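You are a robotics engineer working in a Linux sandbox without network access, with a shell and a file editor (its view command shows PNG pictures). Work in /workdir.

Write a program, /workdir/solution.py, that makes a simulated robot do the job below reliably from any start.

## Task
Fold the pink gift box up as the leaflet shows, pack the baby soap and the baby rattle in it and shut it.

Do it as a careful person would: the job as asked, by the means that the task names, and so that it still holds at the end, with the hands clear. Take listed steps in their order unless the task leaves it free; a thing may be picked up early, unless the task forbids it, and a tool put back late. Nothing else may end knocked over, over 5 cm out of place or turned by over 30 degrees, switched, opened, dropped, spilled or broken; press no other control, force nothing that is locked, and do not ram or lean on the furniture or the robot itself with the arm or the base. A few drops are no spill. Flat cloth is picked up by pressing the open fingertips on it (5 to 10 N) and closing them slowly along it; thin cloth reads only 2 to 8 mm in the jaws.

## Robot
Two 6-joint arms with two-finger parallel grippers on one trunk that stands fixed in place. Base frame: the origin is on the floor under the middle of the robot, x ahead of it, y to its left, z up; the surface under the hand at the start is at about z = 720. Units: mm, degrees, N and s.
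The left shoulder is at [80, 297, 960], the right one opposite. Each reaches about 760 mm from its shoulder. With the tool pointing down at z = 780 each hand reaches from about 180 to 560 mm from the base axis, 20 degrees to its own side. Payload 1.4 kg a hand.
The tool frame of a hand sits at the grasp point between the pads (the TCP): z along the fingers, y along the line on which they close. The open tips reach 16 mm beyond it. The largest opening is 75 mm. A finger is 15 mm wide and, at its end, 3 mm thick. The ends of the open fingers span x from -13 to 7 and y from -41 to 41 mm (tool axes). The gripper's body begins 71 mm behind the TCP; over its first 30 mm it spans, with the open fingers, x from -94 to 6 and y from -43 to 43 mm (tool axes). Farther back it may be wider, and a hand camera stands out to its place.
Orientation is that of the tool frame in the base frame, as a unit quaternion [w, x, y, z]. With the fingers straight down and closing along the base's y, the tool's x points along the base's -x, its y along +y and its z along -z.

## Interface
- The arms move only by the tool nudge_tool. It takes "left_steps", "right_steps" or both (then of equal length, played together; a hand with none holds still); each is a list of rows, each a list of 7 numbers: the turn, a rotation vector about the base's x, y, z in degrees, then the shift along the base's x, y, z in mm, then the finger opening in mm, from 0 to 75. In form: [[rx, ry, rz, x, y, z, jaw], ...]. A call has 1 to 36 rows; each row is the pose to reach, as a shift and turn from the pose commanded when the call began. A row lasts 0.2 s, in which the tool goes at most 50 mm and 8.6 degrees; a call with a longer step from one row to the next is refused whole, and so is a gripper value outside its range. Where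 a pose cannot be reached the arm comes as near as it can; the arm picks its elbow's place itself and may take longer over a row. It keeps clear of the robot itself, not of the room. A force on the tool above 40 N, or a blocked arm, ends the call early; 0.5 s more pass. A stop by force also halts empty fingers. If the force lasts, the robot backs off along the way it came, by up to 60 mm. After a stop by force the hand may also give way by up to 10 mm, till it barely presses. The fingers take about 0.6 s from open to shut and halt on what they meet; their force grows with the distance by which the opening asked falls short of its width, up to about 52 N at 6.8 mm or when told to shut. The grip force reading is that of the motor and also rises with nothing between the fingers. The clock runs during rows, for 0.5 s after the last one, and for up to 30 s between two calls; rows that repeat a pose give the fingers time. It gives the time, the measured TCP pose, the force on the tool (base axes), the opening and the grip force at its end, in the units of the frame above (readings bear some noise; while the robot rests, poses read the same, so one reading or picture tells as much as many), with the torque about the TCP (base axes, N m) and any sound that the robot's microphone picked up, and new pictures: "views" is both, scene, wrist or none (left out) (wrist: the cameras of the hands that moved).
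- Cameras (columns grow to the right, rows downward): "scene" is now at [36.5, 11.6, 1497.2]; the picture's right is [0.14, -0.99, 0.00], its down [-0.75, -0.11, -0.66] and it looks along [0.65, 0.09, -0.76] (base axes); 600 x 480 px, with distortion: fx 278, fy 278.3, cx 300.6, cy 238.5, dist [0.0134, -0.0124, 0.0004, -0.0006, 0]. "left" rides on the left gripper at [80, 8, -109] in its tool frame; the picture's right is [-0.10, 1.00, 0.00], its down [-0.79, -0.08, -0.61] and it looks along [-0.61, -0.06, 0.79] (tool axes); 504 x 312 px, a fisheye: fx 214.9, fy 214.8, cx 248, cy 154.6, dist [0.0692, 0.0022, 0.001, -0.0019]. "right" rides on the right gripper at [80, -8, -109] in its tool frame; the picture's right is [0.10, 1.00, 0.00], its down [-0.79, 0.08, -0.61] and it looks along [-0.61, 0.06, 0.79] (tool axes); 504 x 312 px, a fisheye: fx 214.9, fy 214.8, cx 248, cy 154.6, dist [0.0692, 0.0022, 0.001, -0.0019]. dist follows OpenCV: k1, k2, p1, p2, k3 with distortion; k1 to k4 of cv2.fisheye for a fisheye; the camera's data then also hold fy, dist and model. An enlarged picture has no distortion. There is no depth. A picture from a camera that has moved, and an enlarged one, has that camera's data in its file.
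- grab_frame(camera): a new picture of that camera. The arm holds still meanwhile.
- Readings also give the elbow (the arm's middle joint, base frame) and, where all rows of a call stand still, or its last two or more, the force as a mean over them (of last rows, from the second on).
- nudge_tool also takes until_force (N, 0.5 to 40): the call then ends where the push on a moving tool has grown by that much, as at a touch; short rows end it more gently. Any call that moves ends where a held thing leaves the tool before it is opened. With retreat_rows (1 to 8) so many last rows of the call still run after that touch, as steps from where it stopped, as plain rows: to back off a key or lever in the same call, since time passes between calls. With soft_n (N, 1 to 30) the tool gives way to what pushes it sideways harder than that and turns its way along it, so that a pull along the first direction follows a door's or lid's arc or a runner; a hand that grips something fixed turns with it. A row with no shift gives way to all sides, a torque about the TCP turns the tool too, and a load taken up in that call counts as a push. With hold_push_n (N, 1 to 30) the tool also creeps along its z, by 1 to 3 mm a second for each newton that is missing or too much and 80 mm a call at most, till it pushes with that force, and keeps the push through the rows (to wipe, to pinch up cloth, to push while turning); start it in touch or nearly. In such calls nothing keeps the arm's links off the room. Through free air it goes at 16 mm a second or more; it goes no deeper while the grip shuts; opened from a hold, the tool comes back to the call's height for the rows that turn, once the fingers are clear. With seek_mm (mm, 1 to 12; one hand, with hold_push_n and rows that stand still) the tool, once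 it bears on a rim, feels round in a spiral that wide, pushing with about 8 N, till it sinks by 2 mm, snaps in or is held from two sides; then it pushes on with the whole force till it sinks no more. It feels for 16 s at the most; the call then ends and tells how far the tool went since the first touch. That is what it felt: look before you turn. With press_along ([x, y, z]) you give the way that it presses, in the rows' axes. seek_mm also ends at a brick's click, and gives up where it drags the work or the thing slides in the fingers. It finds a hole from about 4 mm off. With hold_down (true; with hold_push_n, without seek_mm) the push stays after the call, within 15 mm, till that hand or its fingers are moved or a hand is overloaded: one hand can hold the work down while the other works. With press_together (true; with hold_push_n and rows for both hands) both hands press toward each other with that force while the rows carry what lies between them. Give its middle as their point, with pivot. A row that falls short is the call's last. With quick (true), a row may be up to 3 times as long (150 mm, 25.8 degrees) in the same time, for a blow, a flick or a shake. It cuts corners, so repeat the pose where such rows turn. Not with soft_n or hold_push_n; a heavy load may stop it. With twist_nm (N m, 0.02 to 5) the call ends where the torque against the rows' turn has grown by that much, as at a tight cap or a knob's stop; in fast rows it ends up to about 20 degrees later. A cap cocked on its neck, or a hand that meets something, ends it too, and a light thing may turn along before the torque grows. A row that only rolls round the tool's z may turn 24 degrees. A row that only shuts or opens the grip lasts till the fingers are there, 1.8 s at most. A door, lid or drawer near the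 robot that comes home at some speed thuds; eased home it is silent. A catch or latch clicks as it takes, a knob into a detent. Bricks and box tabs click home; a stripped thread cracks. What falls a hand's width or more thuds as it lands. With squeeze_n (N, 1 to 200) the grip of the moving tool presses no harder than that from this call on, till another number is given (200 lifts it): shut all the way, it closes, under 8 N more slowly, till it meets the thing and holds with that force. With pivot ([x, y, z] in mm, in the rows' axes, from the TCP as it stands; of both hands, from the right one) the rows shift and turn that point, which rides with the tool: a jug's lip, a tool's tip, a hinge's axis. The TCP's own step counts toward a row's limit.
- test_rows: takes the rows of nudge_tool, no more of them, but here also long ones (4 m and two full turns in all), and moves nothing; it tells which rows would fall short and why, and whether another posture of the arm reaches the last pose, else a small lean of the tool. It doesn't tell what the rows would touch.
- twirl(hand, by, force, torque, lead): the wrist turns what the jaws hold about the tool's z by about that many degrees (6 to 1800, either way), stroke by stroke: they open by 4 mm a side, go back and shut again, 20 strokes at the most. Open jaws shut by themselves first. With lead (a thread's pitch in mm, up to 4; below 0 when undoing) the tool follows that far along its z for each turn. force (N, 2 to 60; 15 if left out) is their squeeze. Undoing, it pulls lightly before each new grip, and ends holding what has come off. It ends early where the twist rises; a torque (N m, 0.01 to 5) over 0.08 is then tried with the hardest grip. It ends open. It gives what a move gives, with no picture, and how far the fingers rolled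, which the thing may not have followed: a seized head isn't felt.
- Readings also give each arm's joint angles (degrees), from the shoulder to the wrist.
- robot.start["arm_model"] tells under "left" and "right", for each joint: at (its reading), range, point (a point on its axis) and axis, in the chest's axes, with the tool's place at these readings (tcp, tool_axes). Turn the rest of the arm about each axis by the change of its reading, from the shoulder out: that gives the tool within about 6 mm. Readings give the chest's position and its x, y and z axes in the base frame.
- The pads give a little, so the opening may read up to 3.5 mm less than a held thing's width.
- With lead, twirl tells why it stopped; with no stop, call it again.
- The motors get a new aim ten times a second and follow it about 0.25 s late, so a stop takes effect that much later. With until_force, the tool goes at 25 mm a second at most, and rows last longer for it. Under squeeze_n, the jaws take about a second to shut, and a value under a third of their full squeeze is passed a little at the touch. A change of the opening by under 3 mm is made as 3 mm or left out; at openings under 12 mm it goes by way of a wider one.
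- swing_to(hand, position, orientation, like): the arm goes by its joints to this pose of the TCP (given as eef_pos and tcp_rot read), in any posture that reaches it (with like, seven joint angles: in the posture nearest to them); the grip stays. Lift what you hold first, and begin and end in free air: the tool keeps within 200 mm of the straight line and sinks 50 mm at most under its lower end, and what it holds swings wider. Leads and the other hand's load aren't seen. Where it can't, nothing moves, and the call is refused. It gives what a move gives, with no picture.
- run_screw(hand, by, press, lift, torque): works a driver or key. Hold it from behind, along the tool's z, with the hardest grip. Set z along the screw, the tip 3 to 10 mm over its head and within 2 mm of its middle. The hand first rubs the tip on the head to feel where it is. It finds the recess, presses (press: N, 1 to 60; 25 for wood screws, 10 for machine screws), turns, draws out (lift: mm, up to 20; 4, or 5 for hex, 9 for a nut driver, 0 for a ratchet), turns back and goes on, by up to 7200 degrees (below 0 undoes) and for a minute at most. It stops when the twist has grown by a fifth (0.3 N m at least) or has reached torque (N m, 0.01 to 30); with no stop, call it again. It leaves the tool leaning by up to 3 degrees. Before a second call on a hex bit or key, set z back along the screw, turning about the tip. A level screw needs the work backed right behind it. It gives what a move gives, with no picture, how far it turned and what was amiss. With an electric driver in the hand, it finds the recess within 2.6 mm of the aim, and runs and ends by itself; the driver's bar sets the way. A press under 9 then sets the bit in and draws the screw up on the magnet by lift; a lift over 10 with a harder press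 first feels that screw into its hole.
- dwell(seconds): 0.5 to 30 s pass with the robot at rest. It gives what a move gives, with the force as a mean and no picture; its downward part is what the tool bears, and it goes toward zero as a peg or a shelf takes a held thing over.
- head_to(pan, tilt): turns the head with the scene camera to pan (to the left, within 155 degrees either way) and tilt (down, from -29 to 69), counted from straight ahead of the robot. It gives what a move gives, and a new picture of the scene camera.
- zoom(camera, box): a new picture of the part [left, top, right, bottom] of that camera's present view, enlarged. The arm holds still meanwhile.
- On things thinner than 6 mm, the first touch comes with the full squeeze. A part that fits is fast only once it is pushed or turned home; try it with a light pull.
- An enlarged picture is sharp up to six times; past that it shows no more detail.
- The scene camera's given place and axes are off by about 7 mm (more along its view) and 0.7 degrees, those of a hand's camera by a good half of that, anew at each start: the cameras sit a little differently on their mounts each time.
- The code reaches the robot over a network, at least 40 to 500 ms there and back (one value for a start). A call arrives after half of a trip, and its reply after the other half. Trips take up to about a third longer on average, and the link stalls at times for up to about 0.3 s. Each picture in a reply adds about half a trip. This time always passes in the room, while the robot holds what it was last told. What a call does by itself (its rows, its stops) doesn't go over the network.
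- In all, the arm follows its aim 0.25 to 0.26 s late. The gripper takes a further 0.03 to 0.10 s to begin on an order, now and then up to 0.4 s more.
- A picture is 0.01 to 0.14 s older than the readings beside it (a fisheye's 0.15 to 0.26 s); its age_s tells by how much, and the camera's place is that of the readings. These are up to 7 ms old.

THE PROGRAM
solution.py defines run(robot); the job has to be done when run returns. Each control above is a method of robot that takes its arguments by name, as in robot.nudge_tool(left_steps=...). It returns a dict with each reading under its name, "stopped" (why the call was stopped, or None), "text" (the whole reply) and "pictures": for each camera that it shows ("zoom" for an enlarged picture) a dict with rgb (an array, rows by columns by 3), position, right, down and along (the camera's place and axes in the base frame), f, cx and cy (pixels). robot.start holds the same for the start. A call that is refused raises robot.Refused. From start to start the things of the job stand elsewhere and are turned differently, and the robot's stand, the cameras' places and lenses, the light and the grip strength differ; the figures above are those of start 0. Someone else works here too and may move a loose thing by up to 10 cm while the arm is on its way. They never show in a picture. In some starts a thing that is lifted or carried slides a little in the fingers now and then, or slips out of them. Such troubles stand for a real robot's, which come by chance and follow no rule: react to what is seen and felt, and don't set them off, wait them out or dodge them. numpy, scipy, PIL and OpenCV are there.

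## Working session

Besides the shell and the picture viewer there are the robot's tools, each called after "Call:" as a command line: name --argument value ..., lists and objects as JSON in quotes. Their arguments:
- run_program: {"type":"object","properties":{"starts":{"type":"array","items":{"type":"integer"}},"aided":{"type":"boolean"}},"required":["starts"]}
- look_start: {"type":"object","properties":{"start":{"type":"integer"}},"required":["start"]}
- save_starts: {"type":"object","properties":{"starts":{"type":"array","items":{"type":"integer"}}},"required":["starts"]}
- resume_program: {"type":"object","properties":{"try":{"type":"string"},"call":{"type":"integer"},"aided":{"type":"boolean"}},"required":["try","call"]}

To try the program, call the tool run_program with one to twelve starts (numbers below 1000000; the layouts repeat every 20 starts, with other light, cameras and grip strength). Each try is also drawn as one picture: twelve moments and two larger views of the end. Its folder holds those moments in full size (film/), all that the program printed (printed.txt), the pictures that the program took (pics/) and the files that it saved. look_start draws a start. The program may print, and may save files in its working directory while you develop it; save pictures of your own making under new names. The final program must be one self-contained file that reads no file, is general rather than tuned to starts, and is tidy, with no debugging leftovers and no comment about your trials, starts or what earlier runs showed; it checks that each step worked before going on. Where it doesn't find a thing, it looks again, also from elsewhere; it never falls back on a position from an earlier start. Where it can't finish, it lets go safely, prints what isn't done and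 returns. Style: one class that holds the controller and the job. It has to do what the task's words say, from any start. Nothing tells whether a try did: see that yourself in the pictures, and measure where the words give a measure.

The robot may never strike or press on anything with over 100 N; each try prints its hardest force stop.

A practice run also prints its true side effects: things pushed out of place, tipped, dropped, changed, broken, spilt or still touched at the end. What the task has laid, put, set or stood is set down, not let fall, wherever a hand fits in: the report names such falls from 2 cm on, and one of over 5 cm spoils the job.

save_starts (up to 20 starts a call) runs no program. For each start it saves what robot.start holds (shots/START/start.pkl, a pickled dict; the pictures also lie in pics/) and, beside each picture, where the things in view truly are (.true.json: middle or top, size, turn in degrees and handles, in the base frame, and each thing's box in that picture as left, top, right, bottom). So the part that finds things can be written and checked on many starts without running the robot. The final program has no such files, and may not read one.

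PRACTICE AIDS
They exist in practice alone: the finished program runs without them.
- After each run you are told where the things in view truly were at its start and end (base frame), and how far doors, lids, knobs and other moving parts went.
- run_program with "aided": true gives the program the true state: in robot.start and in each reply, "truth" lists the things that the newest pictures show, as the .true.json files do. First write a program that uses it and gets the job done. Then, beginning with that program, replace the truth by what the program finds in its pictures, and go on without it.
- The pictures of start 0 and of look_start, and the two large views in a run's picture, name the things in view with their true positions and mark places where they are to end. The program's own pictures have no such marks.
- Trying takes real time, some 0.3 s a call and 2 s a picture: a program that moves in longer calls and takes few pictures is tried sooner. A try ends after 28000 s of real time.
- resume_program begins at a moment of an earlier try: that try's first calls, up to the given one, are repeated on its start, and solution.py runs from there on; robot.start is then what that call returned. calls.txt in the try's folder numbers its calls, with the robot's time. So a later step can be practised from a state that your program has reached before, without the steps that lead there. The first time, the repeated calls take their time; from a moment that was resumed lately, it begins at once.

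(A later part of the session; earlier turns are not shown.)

```bash
cd /workdir && cat dev/rec.py dev/j1.py dev/off.py dev/t15.py dev/tips.py; nproc; free -g
```

```text
import pickle, copy, traceback
np.set_printoptions(precision=1, suppress=True, linewidth=170)
TN={'inner wall':'inner','wall top':'top','front wall':'front','right front ear':'right front ear','left front ear':'left front ear','right side':'right side','left side':'left side','back wall':'back','right back ear':'right back ear','left back ear':'left back ear','lid':'lid','right lid wing':'right wing','left lid wing':'left wing','lid flap':'flap'}
class Rec:
    def __init__(s,robot): s._r=robot; s.start=robot.start; s.Refused=robot.Refused; s.log=[]; s.true={}; s.job=None; s.note(robot.start); s.n=0
    def note(s,r):
        for t in r.get('truth') or []:
            if t['name']=='pink gift box': s.true['place']=np.array([*t['centre'][:2],t['yaw']]); s.true['tilt']=t['tilt']
            elif t['name'][14:] in TN: s.true[TN[t['name'][14:]]]=t['now']
            elif t['name'].startswith('baby'): s.true[t['name'][5:]]=np.array([*t['centre'],t['yaw'],t['tilt']])
    def __getattr__(s,k):
        def f(**kw):
            before=s.job.state() if s.job else None
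            r=getattr(s._r,k)(**kw); s.note(r); s.n+=1
            q={a:b for a,b in r.items() if a not in('pictures','truth')}
            q['pictures']={a:{x:y for x,y in b.items() if x!='rgb'} for a,b in (r.get('pictures') or {}).items()}
            s.log.append(dict(call=k,kw=kw,reply=q,true=dict(s.true),state=before,where=[x.name for x in traceback.extract_stack()[:-1] if x.filename==__FILE__][2:]))
            odd=[l for l in r['text'].split('\n') if l.startswith(('heard','stopped','Stopped')) or 'out of reach' in l]
            if odd or r.get('stopped'): print('NOTE',s.n,r.get('time_s'),(r.get('stopped') or '')[:90],[o[:150] for o in odd])
            return r
        return f
__FILE__=Rec.note.__code__.co_filename
class Dev(GiftBoxJob):
    def state(s):
        d={k:v for k,v in vars(s).items() if k not in('robot','reply','hands','left','right','overview') and not callable(v)}
        d['hands']=[{k:v for k,v in vars(h).items() if k!='views'} for h in s.hands]
        if hasattr(s,'overview'): d['overview']=dict(p=s.overview.p,R=s.overview.R,lens={k:v for k,v in s.overview.lens.items() if k!='rgb'})
        return copy.deepcopy(d)
def run(robot):
    r=Rec(robot); s=Dev(r); r.job=s
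    try: job(s,r)
    finally: pickle.dump(dict(log=r.log,start={k:v for k,v in robot.start.items()},end=s.state(),views=[h.views for h in s.hands]),open('rec.pkl','wb'))
def job(s,r):
    old=s.survey
    def survey(hand):
        n=len(hand.views); old(hand)
        if len(hand.views)==n: print('lost view',hand.name,n)
        if n in(0,6,10): s.camera(hand,(168,100,328,200))
        if n in(1,3,4,9,10):
            p,R=s.felt_pose(hand); s.close_up([p+R@[0,45,16],p+R@[0,-45,16]])
    s.survey=survey
    s.calibrate()
    print('place',s.place,r.true.get('place'),'t',s.reply['time_s'])
    for h in s.hands: print(h.name,np.round(h.offset,2),h.mount[0]-h.given_mount[0],turn_of(h.given_mount[1].T@h.mount[1]))
    for h,k in zip(s.hands,('soap','rattle')):
        T=r.true[k]; s.close_up([T[:3]+[60,60,0],T[:3]-[60,60,0]])
        for dz in (110,45):
            for pitch in (0,15,30):
                w=way(T[:3]+[-20,0,dz],DOWN@turn(y=-pitch),75)
                if inverse(h,w,h.q) is not None: break
            s.swing(h,w); s.wait(.5); s.camera(h)
        s.park(h)
# offline helpers: load(run dir) -> rec with rgb attached
import pickle,glob,os,sys,numpy as np,cv2
sys.path.insert(0,'/workdir/dev'); from mont import mont
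np.set_printoptions(precision=2,suppress=True,linewidth=190)
def source(*extra):
    return ''.join(open(f).read() for f in sorted(glob.glob('/workdir/src/*.py'))+list(extra))
exec(compile(source(),'src','exec'))
def load(d):
    D=pickle.load(open(d+'/rec.pkl','rb')); F=sorted(glob.glob(d+'/pics/*.png'),key=lambda f:int(os.path.basename(f).split('_')[0]))
    P=[(e,k) for e in D['log'] for k in e['reply']['pictures']]; F=F[len(F)-len(P):]
    for (e,k),f in zip(P,F):
        assert f.endswith(k+'.png'),(f,k); e['reply']['pictures'][k]['file']=f
    return D
def pic(e):
    p=dict(list(e['reply']['pictures'].values())[0]); p['rgb']=cv2.imread(p['file'])[...,::-1].copy(); return p
class Stub:
    Refused=KeyError
    def __init__(s,start): s.start=start
def restore(s,st):
    import copy; st=copy.deepcopy(st)
    for k,v in st.items():
        if k=='hands':
            for h,d in zip(s.hands,v): vars(h).update(d)
        elif k=='overview': s.overview=SimpleNamespace(**v,pink=np.zeros((480,600)))
        else: setattr(s,k,v)
    return s
def jobof(D,st=None): return restore(GiftBoxJob(Stub(D['start'])),st or D['end'])
def camof(s,D,i):
    e=D['log'][i]; p=pic(e); name=e['kw'].get('camera','scene'); hand={'left':s.left,'right':s.right}.get(name)
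    s.reply=[x for x in D['log'][:i+1] if 'left_opening' in x['reply']][-1]['reply']
    if hand:
        hand.sent=e['state']['hands'][hand.side<0]['sent']; P,R=s.felt_pose(hand); P,R=P+R@hand.mount[0],R@hand.mount[1]
    else: P,R=p['position']+s.head_shift,s.head_turn@squared_up([p[k] for k in('right','down','along')])
    return s.developed(p,P,R,hand)
exec(open('dev/off.py').read())
ims=[]
for d in sorted(glob.glob('runs/043*')):
    D=load(d); s=jobof(D); print(d,[len(v) for v in D['views']])
    for k,h in enumerate(s.hands):
        A=[];prev=None
        for e in D['log']:
            if e['call']=='dwell' and 'calibrate' in e['where'] and 'calibrate_scene' not in e['where']:
                H=e['state']['hands'][k]; q=np.array(e['reply'][h.name+'_joint angles'])[JOINTS]
                if prev is None or abs(H['q']-prev).max()>1: A.append(np.r_[H['sent']-q,H['lag']/FRICTION,q-H['q']])
                prev=H['q']
        A=np.array(A)[1:]
        c=np.array([np.polyfit(A[:,6+j],A[:,j],1) for j in range(6)]); res=A[:,:6]-A[:,6:12]*c[:,0]-c[:,1]
        print(' ',h.name,'fric',c[:,0],'bias',c[:,1],'sd',res.std(0))
    for i,e in enumerate(D['log']):
        if e['call']=='zoom' and e['kw']['camera']!='scene' and len([1 for x in D['log'][:i] if x['call']=='zoom' and x['kw']['camera']==e['kw']['camera']]) in (0,2): ims.append(pic(e)['rgb'][...,::-1])
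print(ims[0].shape); mont(ims,4,400)
def find_tips(c):
    """ends of the two open fingers in an enlarged hand picture"""
    V=cv2.GaussianBlur(c['rgb'].max(2).astype(np.float32),(0,0),.8); h,w=V.shape; out=[]
    lo=np.percentile(V,5); hi=np.percentile(V[:h//4],50)
    n,lab,st,_=cv2.connectedComponentsWithStats(cv2.morphologyEx((V<(lo+hi)/2).astype(np.uint8),cv2.MORPH_OPEN,np.ones((3,3),np.uint8)))
    for k in np.argsort(-st[1:,4])[:2]+1:
        ys,xs=np.nonzero(lab==k); top=ys.min(); m=ys<=top+c['f']/150
        out.append((xs[m].mean(),top-.5+(1-min(1,(ys==top).sum()/max(1,(ys==top+1).sum())))))
    return np.array(sorted(out))
def ray(c,uv):
    d=np.c_[(uv[:,0]-c['cx'])/c['f'],(uv[:,1]-c['cy'])/c['f'],np.ones(len(uv))]
    return d/np.linalg.norm(d,axis=1)[:,None]
def mount(c,p,R,opening=74.9):
    Rm=R.T@cam_axes(c); d=ray(c,find_tips(c))@Rm.T
    T=np.array([[6.3,-opening/2-2.15,15.3],[6.3,opening/2+2.15,15.3]])
    A=[np.eye(3)-np.outer(x,x) for x in d]
    return Rm,np.linalg.solve(A[0]+A[1],A[0]@T[0]+A[1]@T[1]),R.T@(c['position']-p)
2
               total        used        free      shared  buff/cache   available
Mem:               3           0           3           0           0           3
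Swap:              0           0           0
```

```bash
cd /workdir; cat dev/ctl3.py dev/prim.py dev/prim2.py
```

```text
import copy
STIFF=np.array([76,76,76,9.2,9.2,9.2]); FLEX=np.array([.04,.04,.04,.53,.53,.53])
LEAD=np.array([9,9,9,23.5,23.5,23.5])
BAND=np.array([.4,1.45,1.1,1.,.9,.55])
UP=np.array([0,0,1.]); TIP=np.array([0,0,16.]); Z3=np.zeros(3)
def sind(a): return np.sin(np.radians(a))
def cosd(a): return np.cos(np.radians(a))
def unit(v): v=np.asarray(v,float); return v/np.linalg.norm(v)
class Way:
    def __init__(s,p,R,j,F=Z3,at=TIP): s.p=np.array(p,float); s.R=R; s.j=j; s.F=np.array(F,float); s.at=np.array(at,float)
    def but(s,dp=Z3,**k):
        w=copy.copy(s); w.p=s.p+dp
        for a,b in k.items(): setattr(w,a,b if a=='j' else np.array(b,float))
        return w
class Hand:
    def __init__(s,name,start):
        s.name=name; s.arm=Arm(start['arm_model'][name]); s.qc=s.arm.at.copy(); s.q=s.qc.copy()
        s.aim=(s.qc,75.); s.lost=False; s.off=np.zeros(6); s.ff=np.zeros(6); s.way=Way(*s.true(s.q),75.)
    def sag(s,q):
        p,R,P,A=s.arm.fk(q,True)
        return (np.cross(p-R@[44,0,90]-P,[0,0,-1])*A).sum(1)*[0,.5/400,0,.8/100,0,0]
    def true(s,q): return s.arm.fk(q+s.off+s.sag(q))
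    def solve(s,p,R,q):
        d=s.off+s.sag(q); qt,e=s.arm.ik(p,R,q+d)
        if e>1: raise RuntimeError(f'unreachable {s.name} {p} {qt} {e}')
        return qt-s.off-s.sag(qt-d)
class Ctl3:
    def __init__(s,robot):
        s.robot=robot; s.r=robot.start; s.pics=[]; s.log=[]
        s.H={h:Hand(h,robot.start if 'arm_model' in robot.start else START) for h in('left','right')}
    def read(s,h): return np.array(s.r[h+'_joint angles'])[[0,1,3,4,5,6]]
    def pose(s,h):
        H=s.H[h]; q=s.read(h); d=H.qc-q; t=np.radians(d-np.clip(d,-BAND/2,BAND/2))*STIFF
        return H.true(q-FLEX*t)
    def line(s,h,ways,v=25,w=6):
        H=s.H[h]; q=H.q; a=H.way; out=[]
        for b in ways:
            d=tov(b.R@a.R.T); n=int(max(1,np.ceil(np.linalg.norm(b.p-a.p)/v),np.ceil(np.linalg.norm(d)/w),np.ceil(np.linalg.norm(b.F-a.F)/4),np.ceil(abs(b.j-a.j)/20)))
            for k in np.arange(1,n+1)/n:
                c=Way(a.p+(b.p-a.p)*k,rv(d*k)@a.R,a.j+(b.j-a.j)*k,a.F+(b.F-a.F)*k,a.at+(b.at-a.at)*k); q=H.solve(c.p,c.R,q); out.append((q,c))
            a=b
        return out
    def joints(s,h,b):
        H=s.H[h]; q=H.solve(b.p,b.R,H.q); n=int(np.ceil(max(1,abs(q-H.q).max()/5)))
        return [(H.q+(q-H.q)*i/n,b) for i in range(1,n+1)]
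    def play(s,paths,**kw):
        C={}
        for h,v in paths.items():
            H=s.H[h]; C[h]=[]
            for q,c in v:
                p,R,P,A=H.arm.fk(q,True); dq=np.degrees(np.cross(A,p+R@c.at-P)@c.F/1000/STIFF); dq/=max(1,abs(dq/LEAD).max())
                H.ff=np.clip(H.ff+(q-H.q)*12,-BAND,BAND); H.q=q; H.way=c; C[h].append((q+H.ff+dq,c.j))
        n=max(map(len,C.values())); todo=[{h:C[h][min(k,len(C[h])-1)] for h in C} for k in range(n)]
        for h in C: s.H[h].aim=C[h][-1]
        stops=0
        while todo:
            hs=list(todo[0]); seq=[]; last={h:s.H[h].qc for h in hs}
            for cur in todo:
                m=1
                for h in hs:
                    (a,A),(b,B)=s.H[h].arm.fk(last[h]),s.H[h].arm.fk(cur[h][0])
                    m=max(m,int(np.ceil(max(np.linalg.norm(a-b)/45,np.linalg.norm(tov(A@B.T))/7.8))))
                seq+=[{h:(last[h]+(cur[h][0]-last[h])*i/m,cur[h][1]) for h in hs} for i in range(1,m+1)]
                last={h:cur[h][0] for h in hs}
            a={}; todo=seq[36:]
            for h in hs:
                H=s.H[h]; p0,R0=H.arm.fk(H.qc); a[h+'_steps']=[]
                for row in seq[:36]:
                    H.qc,j=row[h]; p,R=H.arm.fk(H.qc)
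                    a[h+'_steps'].append([*map(float,tov(R@R0.T)),*map(float,p-p0),float(np.clip(j,0,75))])
            s.r=s.robot.nudge_tool(**a,**kw)
            s.log.append((copy.deepcopy({h:(H.q,H.qc) for h,H in s.H.items()}),{a:b for a,b in s.r.items() if a not in('pictures',)}))
            odd=[l for l in s.r['text'].split('\n') if not l.startswith(('time_s','left_','right_','chest','head','left joints','right joints'))]
            if odd: print('NOTE',odd)
            if s.r['stopped'] and ('held thing' in s.r['stopped'] or 'blocked' in s.r['stopped']) and stops<3:
                stops+=1
                k=int(s.r['stopped'].split('row ')[1].split()[0]); todo=[{h:H.aim for h,H in s.H.items()}|row for row in seq[k-1:]]
                for h,H in s.H.items(): H.qc=s.read(h); H.lost=True
            elif 'out of reach' in s.r['text'] or s.r['stopped']: raise RuntimeError('short')
        return s.r
    def go(s,h,ways,v=6,w=4,**kw): return s.play({h:s.line(h,ways,v,w)},**kw)
    def fly(s,h,b):
        H=s.H[h]
        if H.lost:
            p,R=H.arm.fk(H.qc); x=Rot.from_matrix(R).as_quat(); s.robot.swing_to(hand=h,position=p.tolist(),orientation=[x[3],*x[:3]]); H.lost=False
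        return s.play({h:s.joints(h,b)})
    def keep(s,r,tag=''):
        for k,c in r['pictures'].items():
            s.pics.append(dict(c,cam=k,tag=tag,state={a:b for a,b in s.r.items() if a not in('pictures','text','arm_model')},truth=r.get('truth')))
        return r
    def grab(s,cam,tag=''): return s.keep(s.robot.grab_frame(camera=cam),tag)
    def zoom(s,cam,box,tag=''): return s.keep(s.robot.zoom(camera=cam,box=[int(b) for b in box]),tag or cam)
    def dump(s): pickle.dump(s.log,open('log.pkl','wb')); pickle.dump(s.pics,open('pics.pkl','wb'))
OFF={'left':np.array([-0.07,-1.38,1.19,-1.22,0.04,0.15]),'right':np.array([1.23,-1.0,1.2,-2.15,2.56,0])}
class Job(Ctl3):
    def __init__(s,robot):
        super().__init__(robot); s.ang={}
        for h,H in s.H.items(): H.off=OFF[h]; H.way=Way(*H.true(H.q),75.)
        s.see()
    def sync(s):
        for h,H in s.H.items():
            w=s.park(h); H.q=H.solve(w.p,w.R,H.arm.at); H.qc=H.q.copy(); H.aim=(H.qc,75.); H.way=w; p,R=H.arm.fk(H.q); x=Rot.from_matrix(R).as_quat()
            s.r=s.robot.swing_to(hand=h,position=p.tolist(),orientation=[x[3],*x[:3]])
        s.r=s.robot.grab_frame(camera='scene')|{k:v for k,v in s.r.items() if k not in('truth','pictures')}; s.see()
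    def see(s):
        b,a=truth(s.r)
        if b: s.Rb,s.tb=Rz(b[1]),np.array([b[0][0],b[0][1],720.]); s.box=b
        s.ang.update(a)
    def W(s,*p): return s.Rb@np.array(p if len(p)==3 else p[0],float)+s.tb
    def st(s,tag,h=None):
        old=dict(s.ang); s.see(); o=''
        if h:
            p,R=s.pose(h); j=s.r[h+'_opening']; o=f"{(p+R@[0,j/2+.6,16]-s.tb)@s.Rb} {(p+R@[0,-j/2-.6,16]-s.tb)@s.Rb} j {j} {s.r[h+'_finger_force']} F {np.round(s.r[h+'_ft_force']).astype(int)}"
        print(tag,len(s.log),o,np.array(s.box[0][:2],int),int(s.box[1]),s.box[2] or '',' '.join(f'{k}={v}' for k,v in s.ang.items() if abs(v-old.get(k,0))>.25))
    def park(s,h): return Way([300,380 if h=='left' else -380,930],DOWN,75)
    def span(s,A,B,f,j=None,N=0,M=0,pitch=0):
        """tips at A (anchor) and B, box frame; N presses at A, M at B"""
        A,B=s.W(A),s.W(B); w=np.linalg.norm(A-B); y=f*(A-B)/w; z=unit(-UP+y*y[2]); R=np.array([np.cross(y,z),y,z]).T@Ry(-pitch)
        return Way((A+B)/2-R@TIP,R,w-1.2 if j is None else j,-UP*(N+M),[0,f*w/2*(N-M)/max(N+M,1e-6),16])
    def drag(s,h,at,goal,yaw,R,N=15):
        P=s.W(*at,19); R=s.Rb@R; R0=s.Rb; w=Way(P,R,75)
        s.fly(h,w.but(UP*55)); s.go(h,[w.but(UP*10)],v=15); s.go(h,[w,w.but(F=-UP*N)],v=3)
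        Rg=Rz(yaw); Pg=Rg@[*at,19]+[*goal,720]; d=unit(Pg-P); e=Way(Pg+d*5,Rg@R0.T@R,75,d*8-UP*N)
        s.go(h,[w.but(F=e.F),e,e,e.but(F=Z3)],w=3); s.go(h,[e.but(UP*60,F=Z3)],v=15); s.st('dragged')
    def fold(s,h,c,u,L,f,names,end=165,N=22,amax=52):
        c=np.array([*c,0.]); U=np.array([*u,0.]); P=lambda a,z:c+U*a+UP*z
        def row(a,phi,w,dz=0,**k):
            A=P(-a,3+3*max(0,sind(phi))+dz); return s.span(A,A+w*(U*cosd(phi)+UP*sind(phi)),f,**k)
        face=lambda a,phi,t:a*cosd(phi)+L*cosd(t-phi)+1.5*sind(t-phi)-1.5*sind(phi)
        s.fly(h,row(20,-2.2,76.2,75))
        for stage in range(6):
            t0=sum(s.ang[n] for n in names); e=face(0,0,t0); a=min(amax,76.2-e-4); w=a+e
            s.go(h,[row(a,-2.2,76.2,10)],v=20); s.go(h,[row(a,-2.2,76.2),row(a,-2.2,76.2,N=N-5,M=5)],v=3)
            if a>42:
                top=35; rows=[]
                for k in np.linspace(0,1,9):
                    t=t0+(90+top-t0)*k; rows.append(row(a,top*k,face(a,top*k,t),N=N-4,M=4*k))
                r=a*sind(top)+1; s.go(h,rows,squeeze_n=30); s.st('flat',h); back=[]
                for t in np.linspace(90+top,end,7)[1:]:
                    B=np.array([r*cosd(t)+1.5*sind(t)+a,r*sind(t)-1.5*cosd(t)-2.5]); phi=np.degrees(np.arctan2(B[1],B[0]))
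                    back.append(row(a,phi,np.linalg.norm(B),N=15,M=-cosd(t)*(.4*t+9)*.006/r*1000))
                s.go(h,back+[back[-1]]*2); s.st(('over',end),h); s.grab(h)
                s.go(h,back[::-1]+rows[::-1][:6]+[row(a,12,76.2,N=8),row(a,12,76.2)]); s.go(h,[row(a,12,76.2,20),row(a,0,76.2,80)],v=15); s.st('rest',h)
                return
            top=20 if t0<4 else 35
            s.go(h,[row(a,-2.2,w,j=w-4,N=N-5,M=5)]*2+[row(a,-2.2,w,j=w-12,N=N-5,M=5)]*2,squeeze_n=9 if t0<4 else 6); s.st('sq',h)
            j=s.r[h+'_opening']; a=j+1.2-e; phi=-2.2; hh=L*sind(t0+2)
            while True:
                j0=j; phi=min(top,phi+(22.2 if t0<4 else 12.4))
                d=np.degrees(np.arcsin(min(1,(hh+a*sind(phi))/L))); w=min(j+1.2,face(a,phi,phi+d))
                s.go(h,[row(a,phi,w-(3 if d>40 else 0),j=w-12,N=N)]); s.st(('  phi',round(phi)),h); j=s.r[h+'_opening']
                if phi>=top and (d<38 or j>j0-2 or j<a*cosd(phi)+3): break
            s.go(h,[row(a,phi,j+1.2,j=w-12,N=10),row(a,phi,76.2,N=6),row(a,phi,76.2,N=6),row(a,phi,76.2),row(a,phi,76.2,8)],w=6); s.st('open',h)
    def ear(s,h,sx,sy,f,end=140,r=33,N=18):
        c=np.array([86.5*sx,63.4*sy,0]); P=lambda x,y,z:c+[x*sx,y*sy,z]
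        def row(t,dz=0,clear=0,**k):
            n=np.array([cosd(t),sind(t)]); d=np.array([-sind(t),cosd(t)]); B=d*r+n*(1.5+clear)+[0,5.4]
            return s.span(P(-61,14,6.5+dz),P(*B,14+dz),f,pitch=30,**k)
        s.fly(h,row(0,75,8)); s.go(h,[row(0,10,8)],v=15); s.go(h,[row(0,0,8),row(0,0,8,N=N)],v=3); s.st('land',h)
        for ts in ((0,15,30,45),(60,75,90),(105,120,130,end)):
            s.go(h,[row(t,N=N) for t in ts],squeeze_n=20); s.st(ts[-1],h)
        s.grab(h)
        s.go(h,[row(t,N=N) for t in (120,100,80,60,45)]+[row(45),row(45,10)]); s.go(h,[row(45,80)],v=15); s.st('rest',h)
def run(robot):
    s=Job(robot)
    try: job(s,robot)
    finally: s.dump()
class Job2(Job):
    def fold(s,h,c,u,L,f,names,end=133,N=27,amax=54,hold=0,top=35):
        c=np.array([*c,0.]); U=np.array([*u,0.]); P=lambda a,z:c+U*a+UP*z
        def row(a,phi,w,dz=0,dj=0,**k):
            A=P(-a,3+3*max(0,sind(phi))+dz); return s.span(A,A+w*(U*cosd(phi)+UP*sind(phi)),f,j=w-1.2+dj,**k)
        face=lambda a,phi,t:a*cosd(phi)+L*cosd(t-phi)+1.5*sind(t-phi)-1.5*sind(phi)
        s.fly(h,row(20,-2.2,76.2,75))
        for stage in range(7):
            t0=sum(s.ang[n] for n in names); e=face(0,0,t0); a=min(amax,76.2-e-4); w=a+e
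            s.go(h,[row(a,-2.2,76.2,10)],v=20); s.go(h,[row(a,-2.2,76.2),row(a,-2.2,76.2,N=N-6,M=6)],v=3)
            if t0>32:
                rows=[]; t1=min(end,90+top)
                for k in np.linspace(0,1,9):
                    t=t0+(t1-t0)*k; ph=top*max(0,(k-.25)/.75); rows.append(row(a,ph,face(a,ph,t),N=N-5,M=4*k))
                r=a*sind(top)+1; s.go(h,rows,squeeze_n=25); s.st('flat',h); back=[]
                for t in np.linspace(90+top,end,2+int((end-125)/7))[1:]:
                    B=np.array([r*cosd(t)+1.5*sind(t)+a,r*sind(t)-1.5*cosd(t)-2.5]); phi=np.degrees(np.arctan2(B[1],B[0]))
                    back.append(row(a,phi,np.linalg.norm(B),N=16,M=min(15,-cosd(t)*(.4*t+9)*.006/r*1000)))
                s.go(h,back+[back[-1]]*2); s.st(('over',end),h)
                if hold: s.r=s.robot.dwell(seconds=hold); s.st('held',h)
                s.go(h,back[::-1]+rows[::-1][:7]+[row(a,0,76.2,N=N-8),row(a,0,76.2)]); s.go(h,[row(a,0,76.2,20),row(a,0,76.2,80)],v=15); s.st('rest',h)
                return
            up=28 if t0<4 else top
            s.go(h,[row(a,-2.2,w,dj=-4,N=N-6,M=6)]*2+[row(a,-2.2,w,dj=-9,N=N-6,M=6)]*2,squeeze_n=13 if t0<6 else 10); s.st('sq',h)
            a=s.r[h+'_opening']+1.2-e; hh=L*sind(t0+2); rows=[]
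            for phi in np.linspace(-2.2,up,9)[1:]:
                d=min(45,np.degrees(np.arcsin(min(1,(hh+a*sind(phi))/L)))); rows.append(row(a,phi,face(a,phi,phi+d),dj=-8,N=N))
            s.go(h,rows); s.st(('  phi',up),h); j=s.r[h+'_opening']
            s.go(h,[row(a,up,j+1.2,dj=-8,N=N),row(a,up,j+1.2,N=N-5),row(a,up-8,76.2,N=N-8),row(a,8,76.2,N=N-10),row(a,8,76.2),row(a,8,76.2,8)],w=5); s.st('open',h)
    def hold(s,h,at,R,N=16,j=75):
        R=s.Rb@R; w=Way(s.W(*at,3)-R@TIP,R,j)
        s.fly(h,w.but(UP*75)); s.go(h,[w.but(UP*10)],v=15); s.go(h,[w,w.but(F=-UP*N)],v=3)
    def unhold(s,h):
        w=s.H[h].way; s.go(h,[w.but(F=Z3),w.but(UP*80,F=Z3)],v=15)
    def fork(s,h,sx,sy,f,end=163):
        name='ear'+('F' if sy<0 else 'B')+('R' if sx>0 else 'L'); sg=s.ang['sideR' if sx>0 else 'sideL']
        r=36 if f<0 else 45; least=32*(sx>0)
        def row(t,j,dz=0):
            e=np.array([-sx*sind(t),sy*cosd(t),0]); th=max(t,least); x=f*np.array([-sx*sind(th),sy*cosd(th),0])
            p=np.array([sx*(86.5+42*cosd(sg)),63.4*sy,34+dz+r*sind(t)*cosd(sg)])+e*r
            R=s.Rb@np.array([x,np.cross(-UP,x),-UP]).T
            return Way(s.W(p)-R@TIP,R,j)
        t0=s.ang[name]
        s.fly(h,row(t0,44,55)); s.go(h,[row(t0,44)],v=12); t0=max(t0,least); s.go(h,[row(t0,6),row(t0,6)]); s.st('in',h)
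        s.go(h,[row(t,6) for t in np.linspace(t0,end,10)]+[row(end,6)]*8,w=7.5); s.st('max',h)
        back=.6*(end-15)-2
        s.go(h,[row(t,6) for t in np.linspace(end,back,6)]+[row(back,26),row(back,26,55)],v=12,w=7.5); s.st('rest',h)
```

```bash
cd /workdir && cat dev/prim3.py dev/prim4.py dev/prim5.py dev/prim6.py
```

```text
def frame(y,z): y=unit(y); z=unit(z); return np.array([np.cross(y,z),y,z]).T
class Job3(Job2):
    def snap(s,tag=''): s.zoom('scene',[200,200,380,344],tag)
    def yz(s,O,lam,w,x=0,F=(0,0),dj=0,at=1,m=1):
        """outer tip at O=(y,z), closing line rising inward by lam; m=-1 mirrors y"""
        c=np.array([0,m*cosd(lam),sind(lam)]); R=s.Rb@frame(-m*c,[0,m*sind(lam),-cosd(lam)])
        return Way(s.W(np.array([x,m*O[0],O[1]])+c*w/2)-R@TIP,R,w-1.2+dj,s.Rb@[0,m*F[0],F[1]],[0,m*w/2*at,16])
    def lift_front(s,h):
        ps=s.ang['top']+s.ang['inner']; G=np.array([-126.6-30*cosd(ps)+66.7,30*sind(ps)])
        def row(a,w,dz=0,F=(0,0)):
            lam=90-ps-a*.72; g=np.array([G[0]*cosd(a)+G[1]*sind(a)-66.7,-G[0]*sind(a)+G[1]*cosd(a)+1.5])+dz*np.array([-sind(lam),cosd(lam)])
            return s.yz(g-w/2*np.array([cosd(lam),sind(lam)]),lam,w,F=F,at=0)
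        s.fly(h,row(0,35,60)); s.go(h,[row(0,35),row(0,2.4),row(0,2.4),row(0,2.4)],v=12); s.st('gripped',h)
        s.go(h,[row(a,2.4,F=(3*sind(a+25),3*cosd(a+25))) for a in (10,20,28,33,33,33,33,33)]); s.st('lifted',h); s.snap()
        s.go(h,[row(a,2.4) for a in (22,12)]+[row(12,35),row(12,35,40)]); s.st('rest',h)
    def roll_over(s,h,x=45,p=24):
        one=lambda O,F=(0,0):s.yz(O,45,76.2,x=x,F=F)
        s.fly(h,one((-165,70))); s.go(h,[one((-150,8))],v=15); s.go(h,[one((-135,6)),one((-112,7),(1.5,1)),one((-100,16),(3,2)),one((-92,27),(4,3)),one((-80,36),(6,2)),one((-69,40),(7,0))]); s.st('up',h)
        def two(I,zo,F,k,dj=0):
            d=np.array(I)-(-68.2,zo); return s.yz((-68.2,zo),np.degrees(np.arctan2(d[1],d[0])),np.linalg.norm(d),F=F,dj=dj,x=x,p=p*k)
        s.go(h,[two((-26,72),36,(6.5,0),.1),two((-25,58),36,(4,-3),.3),two((-27,45),34,(3,-5),.6),two((-35,30),28,(3,-6),.9)],squeeze_n=25); s.st('135',h)
        s.go(h,[two((-47,22),22,(3,-6),1),two((-54,20),20,(3,-5),1),two((-58,20),20,(3,-5),1,-3)]); s.st('180',h); s.snap()
        for z,F in((14,10),(11,18),(10,26),(9,33)):
            w=two((-58,z),z,(3,-F),1,-4).but(at=[-90,0,-71]); s.go(h,[w,w],squeeze_n=12); s.st(('down',F),h)
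        s.snap()
        s.go(h,[two((-50,16),16,(0,0),1)]*2); s.st('open',h)
        s.go(h,[two((-50,16),16,(0,0),1).but(UP*80)],v=15); s.st('away',h)
class Job4(Job3):
    def fold(s,h,c,u,L,f,names,end=160,N=27,amax=64,hold=0,top=36,stages=7,amin=56,Mmax=20,goal=999,on=124):
        c=np.array([*c,0.]); U=np.array([*u,0.]); P=lambda a,z:c+U*a+UP*z
        def row(a,phi,w,dz=0,dj=0,**k):
            A=P(-a,3+3*max(0,sind(phi))+dz); return s.span(A,A+w*(U*cosd(phi)+UP*sind(phi)),f,j=w-1.2+dj,**k)
        face=lambda a,phi,t:a*cosd(phi)+L*cosd(t-phi)+1.5*sind(t-phi)-1.5*sind(phi)
        s.fly(h,row(20,-2.2,76.2,75))
        for stage in range(stages):
            t0=sum(s.ang[n] for n in names); e=face(0,0,t0); a=min(amax,76.2-e-4); w=a+e
            s.go(h,[row(a,-2.2,76.2,10)],v=20); s.go(h,[row(a,-2.2,76.2),row(a,-2.2,76.2,N=N-6,M=6)],v=3.4)
            if t0>32:
                rows=[]; over=a>44; up=top+2*over
                for k in np.linspace(0,1,9):
                    t=t0+(90+up-t0)*k; ph=up*max(0,(k-.25)/.75); rows.append(row(a,ph,face(a,ph,t),N=N-5,M=4*k))
                r=a*sind(up)+1; s.go(h,rows,squeeze_n=25); s.st('flat',h); back=[]
                if over:
                    last=a>amin; e1=end if last else 145; ts=np.linspace(134,e1,2+int((e1-136)/6))
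                    for t in ts:
                        M=min(Mmax,8+(t-134)*.67)
                        B=np.array([r*cosd(t)+1.5*sind(t)+a,r*sind(t)-1.5*cosd(t)-2.5]); phi=np.degrees(np.arctan2(B[1],B[0]))
                        w=row(a,phi,np.linalg.norm(B),N=27-M,M=M); back.append(w.but(F=w.F-s.Rb@U*.1*M))
                    s.go(h,back+back[-1:]); s.st(('over',e1),h)
                    if last: s.r=s.robot.dwell(seconds=hold); s.st('held',h)
                s.go(h,back[-2::-2]+rows[::-1][:7:2]+[row(a,0,76.2,N=N-8),row(a,0,76.2),row(a,0,76.2,8)],v=10,w=6); s.st('rest',h)
                if a>amin or s.ang[names[0]]>goal: s.go(h,[row(a,0,76.2,80)],v=15); return
                continue
            s.go(h,[row(a,-2.2,w,dj=-4,N=N-6,M=6),row(a,-2.2,w,dj=-9,N=N-6,M=6),row(a,-2.2,w,dj=-9,N=N-6,M=6)],squeeze_n=13 if t0<6 else 10); s.st('sq',h)
            a=s.r[h+'_opening']+1.2-e; hh=L*sind(t0+2); rows=[]
            for phi in np.linspace(-2.2,top,11)[1:]:
                d=min(45,np.degrees(np.arcsin(min(1,(hh+a*sind(phi))/L)))); rows.append(row(a,phi,face(a,phi,phi+d),dj=-8,N=N-4*phi/top))
            s.go(h,rows); s.st(('  phi',top),h); j=s.r[h+'_opening']
            if j<rows[-1].j+3 and t0>10:
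                s.go(h,[row(a,top,face(a,top,on),N=N-4,M=3)],v=4); s.st('on',h); j=s.r[h+'_opening']
                if on<120: s.r=s.robot.dwell(seconds=hold); s.st('held',h)
            s.go(h,[row(a,top,j+1.2,N=N-5),row(a,top-8,76.2,N=N-8),row(a,8,76.2,N=N-10),row(a,8,76.2),row(a,8,76.2,8)],v=8,w=6); s.st('open',h)
def chain(a,t,i,r):
    d=lambda x:np.array([-cosd(x),sind(x)]); k=a+t+i
    return np.array([-66.7,1.5])+53.2*d(a)+6.7*d(a+t)+r*d(k),d(k),np.array([sind(k),cosd(k)])
class Job5(Job4):
    def push_over(s,h):
        t0,i0=s.ang['top'],s.ang['inner']; one=lambda O,F=(0,0),lam=45:s.yz(O,lam,46.2,F=F)
        E=chain(0,t0,i0,51.1)[0]
        def row(a,t,i,lap,F,lam=45):
            P,u,n=chain(a,t,i,51.1)
            if a+t+i<45: u=np.array([-cosd(45),sind(45)]); n=np.array([sind(45),cosd(45)])
            O=P-lap*u-2*n; O[1]=max(O[1],5); return one(O,F*n,lam)
        s.fly(h,one((E[0]-25,70))); s.go(h,[one((E[0]-15,7))],v=15); s.go(h,[one((E[0]-5,5)),row(0,t0,i0,12,.5)],v=4); s.st('under',h)
        s.go(h,[row(a,t0,i0,l,F) for a,l,F in((8,14,2),(16,17,2.5),(30,22,3))]); s.st('30',h); s.snap()
        s.go(h,[row(a,t0,i0,26,3.3) for a in(45,60,75,90)]); s.st('up',h); s.snap()
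        for ts in((0,15,30),(45,60),(75,90)):
            s.go(h,[row(90,t0+t*(90-t0)/90,i0,26,9) for t in ts]); s.st(('top',ts[-1]),h)
        s.snap()
        s.go(h,[row(90,90,i0+15,26,9)]*3); s.st('more',h)
        s.go(h,[row(90,70,i0,26,5),row(90,45,i0,26,2),row(70,45,i0,26,1),row(45,45,i0,26,0),row(30,45,i0,26,0)],v=10); s.st('rest',h); s.snap()
    def roll_over(s,h):
        one=lambda O,F=(0,0):s.yz(O,45,76.2,F=F)
        s.go(h,[one((-140,60))],v=15); s.go(h,[one((-118,22)),one((-100,24),(2,1)),one((-92,29),(3,2)),one((-80,36),(5,2)),one((-69,40),(7,0))]); s.st('up',h)
        def two(I,zo,F,dj=0):
            d=np.array(I)-(-68.2,zo); return s.yz((-68.2,zo),np.degrees(np.arctan2(d[1],d[0])),np.linalg.norm(d),F=F,dj=dj)
        s.go(h,[two((-26,72),36,(6.5,0)),two((-27,57),36,(4,-3))],squeeze_n=45); s.st('90',h)
        s.go(h,[two((-27,43),34,(3,-5)),two((-30,26),26,(3,-6))]); s.st('135',h)
        s.go(h,[two((-33,16),16,(3,-5)),two((-36,10),10,(3,-4))]); s.st('150',h)
        s.go(h,[two((-44,9),9,(2,-3))]); s.st('160',h)
        s.go(h,[two((-57,9),9,(2,-2),-9)]*2,squeeze_n=200); s.st('180',h)
        s.go(h,[two((-58,10),10,(2,0),-9)]*2,squeeze_n=8); s.st('light',h)
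        s.go(h,[two((-53,10),10,(0,0),4)]*2); s.st('open',h)
        s.go(h,[two((-53,10),10,(0,0),4).but(UP*80)],v=15); s.st('away',h)
def lidchain(b,l,f,s,r=0):
    """mirrored y: point s along the lid (then r along the flap), direction, inward normal"""
    d=lambda x:np.array([-cosd(x),sind(x)]); k=b+l+(f if r else 0)
    return np.array([-66.7,1.5])+53.1*d(b)+s*d(b+l)+r*d(b+l+f),d(k),np.array([sind(k),cosd(k)])
class Job6(Job5):
    def clamp(s,h):
        w=lambda z,j,**k:s.yz((-63.3-j/2,z),0,j,**k)
        s.fly(h,w(85,36)); s.go(h,[w(22,36)],v=15); s.go(h,[w(22,10,dj=-9)]*2,squeeze_n=40)
        s.go(h,[w(22,10,dj=-9,F=(0,-10)).but(at=[0,-45,16])]); s.st('clamp',h)
    def unclamp(s,h):
        w=s.H[h].way.but(F=Z3); s.go(h,[w,w,w.but(j=36)]); s.go(h,[w.but(UP*70,j=36)],v=15)
    def lift_lid(s,h):
        f=s.ang['flap']
        def row(b,w,dz=0,F=0):
            P,u,n=lidchain(b,0,min(f-b*.1,114-b),122.8,20+dz); return s.yz(P-n*w/2,max(-24,90-b*.9-f),w,F=F*lidchain(b,0,0,0)[2],at=0,m=-1)
        s.fly(h,row(0,35,60)); s.go(h,[row(0,35),row(0,2.4),row(0,2.4)],v=12,squeeze_n=25); s.st('gripped',h)
        s.go(h,[row(b,2.4,F=2) for b in (10,20,30,38,38,38)],v=10); s.st('lifted',h); s.snap()
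        s.go(h,[row(b,2.4) for b in (28,14)]+[row(14,35),row(14,35,45)],v=12); s.st('rest',h)
    def lidpush(s,b,l,r,N,V=0,H=0,lam=55,gap=0):
        P,u,n=lidchain(b,l,0,r); w=5.2
        if b+l<54:
            P=lidchain(b,l,0,122.8)[0]; u=np.array([-cosd(54),sind(54)]); P=P-u*(122.8-r); m=np.array([sind(54),cosd(54)])
        else: m=n
        I=P-m*(3+gap); return s.yz(I-w*np.array([cosd(lam),sind(lam)]),lam,w,F=N*n+[H,-V],at=0,m=-1)
    def raise_back(s,h):
        b0=s.ang['back']; l=s.ang['lid']
        s.fly(h,s.lidpush(b0,l,90,0,gap=45).but(UP*50)); s.go(h,[s.lidpush(b0,l,90,0,gap=25),s.lidpush(b0,l,90,0)],v=12); s.st('under',h)
        s.go(h,[s.lidpush(b,l,90,2.2) for b in (b0+8,40,55)],v=10); s.st('55',h)
        s.go(h,[s.lidpush(b,l,85,2.5) for b in (65,75,85,90)]+[s.lidpush(90,l+8,85,3)],v=10); s.st('up',h); s.snap()
        s.r=s.robot.dwell(seconds=5)
        s.go(h,[s.lidpush(b,l,85,N) for b,N in((80,1.5),(65,.5),(54,0))]+[s.lidpush(54,l,85,0,gap=40)],v=12); s.st('rest',h)
    def backstop(s,h):
        w=s.yz((-112,0),46,61); s.fly(h,w.but(UP*60+s.Rb@[0,-15,0])); s.go(h,[w.but(UP*8)],v=15); s.go(h,[w,w.but(F=-UP*13)],v=3); s.st('stop',h)
    def shut(s,h):
        b0=s.ang['back']; l=s.ang['lid']; r=60
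        s.go(h,[s.lidpush(max(b0,54),l,r,0,gap=25),s.lidpush(max(b0,54),l,r,0)],v=12)
        s.go(h,[s.lidpush(b,l,r,(b-50)/13,V=(b-50)/25) for b in (65,75,85,90)]); s.st('up',h); s.snap()
        for ls in ((15,30),(40,50),(60,68),(75,82),(90,)):
            s.go(h,[s.lidpush(90,k,r,5.5,V=2*cosd(k),H=2*sind(k),lam=55-k/4) for k in ls]); s.st(('lid',ls[-1]),h); s.snap()
        s.go(h,[s.lidpush(90,90,r,18,H=2,lam=32)]); s.st('press',h)
        s.go(h,[s.lidpush(90,90,r,0,lam=32),s.lidpush(90,90,r,0,lam=32).but(UP*70)],v=10); s.st('off',h); s.snap()
class Job7(Job6):
    def lift_lid(s,h):
        f=s.ang['flap']
        def row(b,w,dz=0,F=0):
            P,u,n=lidchain(b,0,min(f-b*.1,121-b),122.8,20+dz); return s.yz(P-n*w/2,max(-31,90-b*.9-f),w,F=F*lidchain(b,0,0,0)[2],at=0,m=-1)
        s.fly(h,row(0,35,60)); s.go(h,[row(0,35),row(0,2.4),row(0,2.4)],v=12,squeeze_n=25); s.st('gripped',h)
        s.go(h,[row(b,2.4,F=1.2) for b in (10,20,30,38,38,38,38,38)],v=10); s.st('lifted',h); s.snap()
        s.go(h,[row(b,2.4) for b in (28,14)]+[row(14,35),row(14,35,45)],v=12); s.st('rest',h)
        s.go(h,[s.yz((-290,120),10,5.2,m=-1)],v=20)
    def wedge(s,b,l,lap,N,gap=0,lam=55):
        u=np.array([-cosd(54),sind(54)]); m=np.array([sind(54),cosd(54)]); w=5.2
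        I=lidchain(b,l,0,122.8)[0]-u*lap-m*3+[-gap,0]; I[1]=max(I[1],8.5)
        return s.yz(I-w*np.array([cosd(lam),sind(lam)]),lam,w,F=N*m,at=0,m=-1)
    def raise_back(s,h):
        b0=s.ang['back']; l=s.ang['lid']
        s.fly(h,s.wedge(b0,l,16,0,gap=45).but(UP*50)); s.go(h,[s.wedge(b0,l,16,0,gap=25),s.wedge(b0,l,16,0)],v=8); s.st('under',h)
        s.go(h,[s.wedge(b,l,lap,N) for b,lap,N in ((b0+6,20,1),(b0+14,26,1.4),(40,33,1.6),(54,33,1.8))],v=8); s.st('55',h)
        s.go(h,[s.lidpush(b,l,85,2.2) for b in (65,75,85,90)]+[s.lidpush(90,l+8,85,2.6)],v=10); s.st('up',h); s.snap()
        s.r=s.robot.dwell(seconds=5)
        s.go(h,[s.lidpush(b,l,85,N) for b,N in((80,1.5),(65,.5),(54,0))]+[s.lidpush(54,l,85,0,gap=40)],v=12); s.st('rest',h)
    def backstop(s,h):
        w=s.yz((-69,45.5),62,14,at=-1); out=s.Rb@[0,-1,0]
        s.fly(h,w.but(UP*45+out*35)); s.go(h,[w.but(UP*6+out*20)],v=15); s.go(h,[w.but(UP*6),w.but(UP*6),w,w.but(F=-UP*22-out*4)],v=3); s.st('stop',h)
    def shut(s,h):
        b0=s.ang['back']; l=s.ang['lid']; r=72
        s.go(h,[s.lidpush(max(b0,54),l,r,0,gap=35),s.lidpush(max(b0,54),l,r,0)],v=12)
        s.go('left',[s.H['left'].way.but(F=s.Rb@[0,7,-22])])
        s.go(h,[s.lidpush(b,k,r,N) for b,k,N in ((65,5,1),(75,10,1.5),(85,16,2),(90,22,2.4))]); s.st('up',h); s.snap()
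        for ls in ((30,40),(50,60),(68,),(75,),(82,),(90,)):
            s.go(h,[s.lidpush(90,k,r+(k-22)*.45,3,V=-2*cosd(k),H=2*sind(k),lam=55-k/4) for k in ls]); s.st(('lid',ls[-1]),h); s.snap()
        s.go(h,[s.lidpush(90,90,103,18,H=2,lam=32)]); s.st('press',h)
        s.go(h,[s.lidpush(90,90,103,0,lam=32),s.lidpush(90,90,103,0,lam=32).but(UP*70)],v=10); s.st('off',h); s.snap()
```

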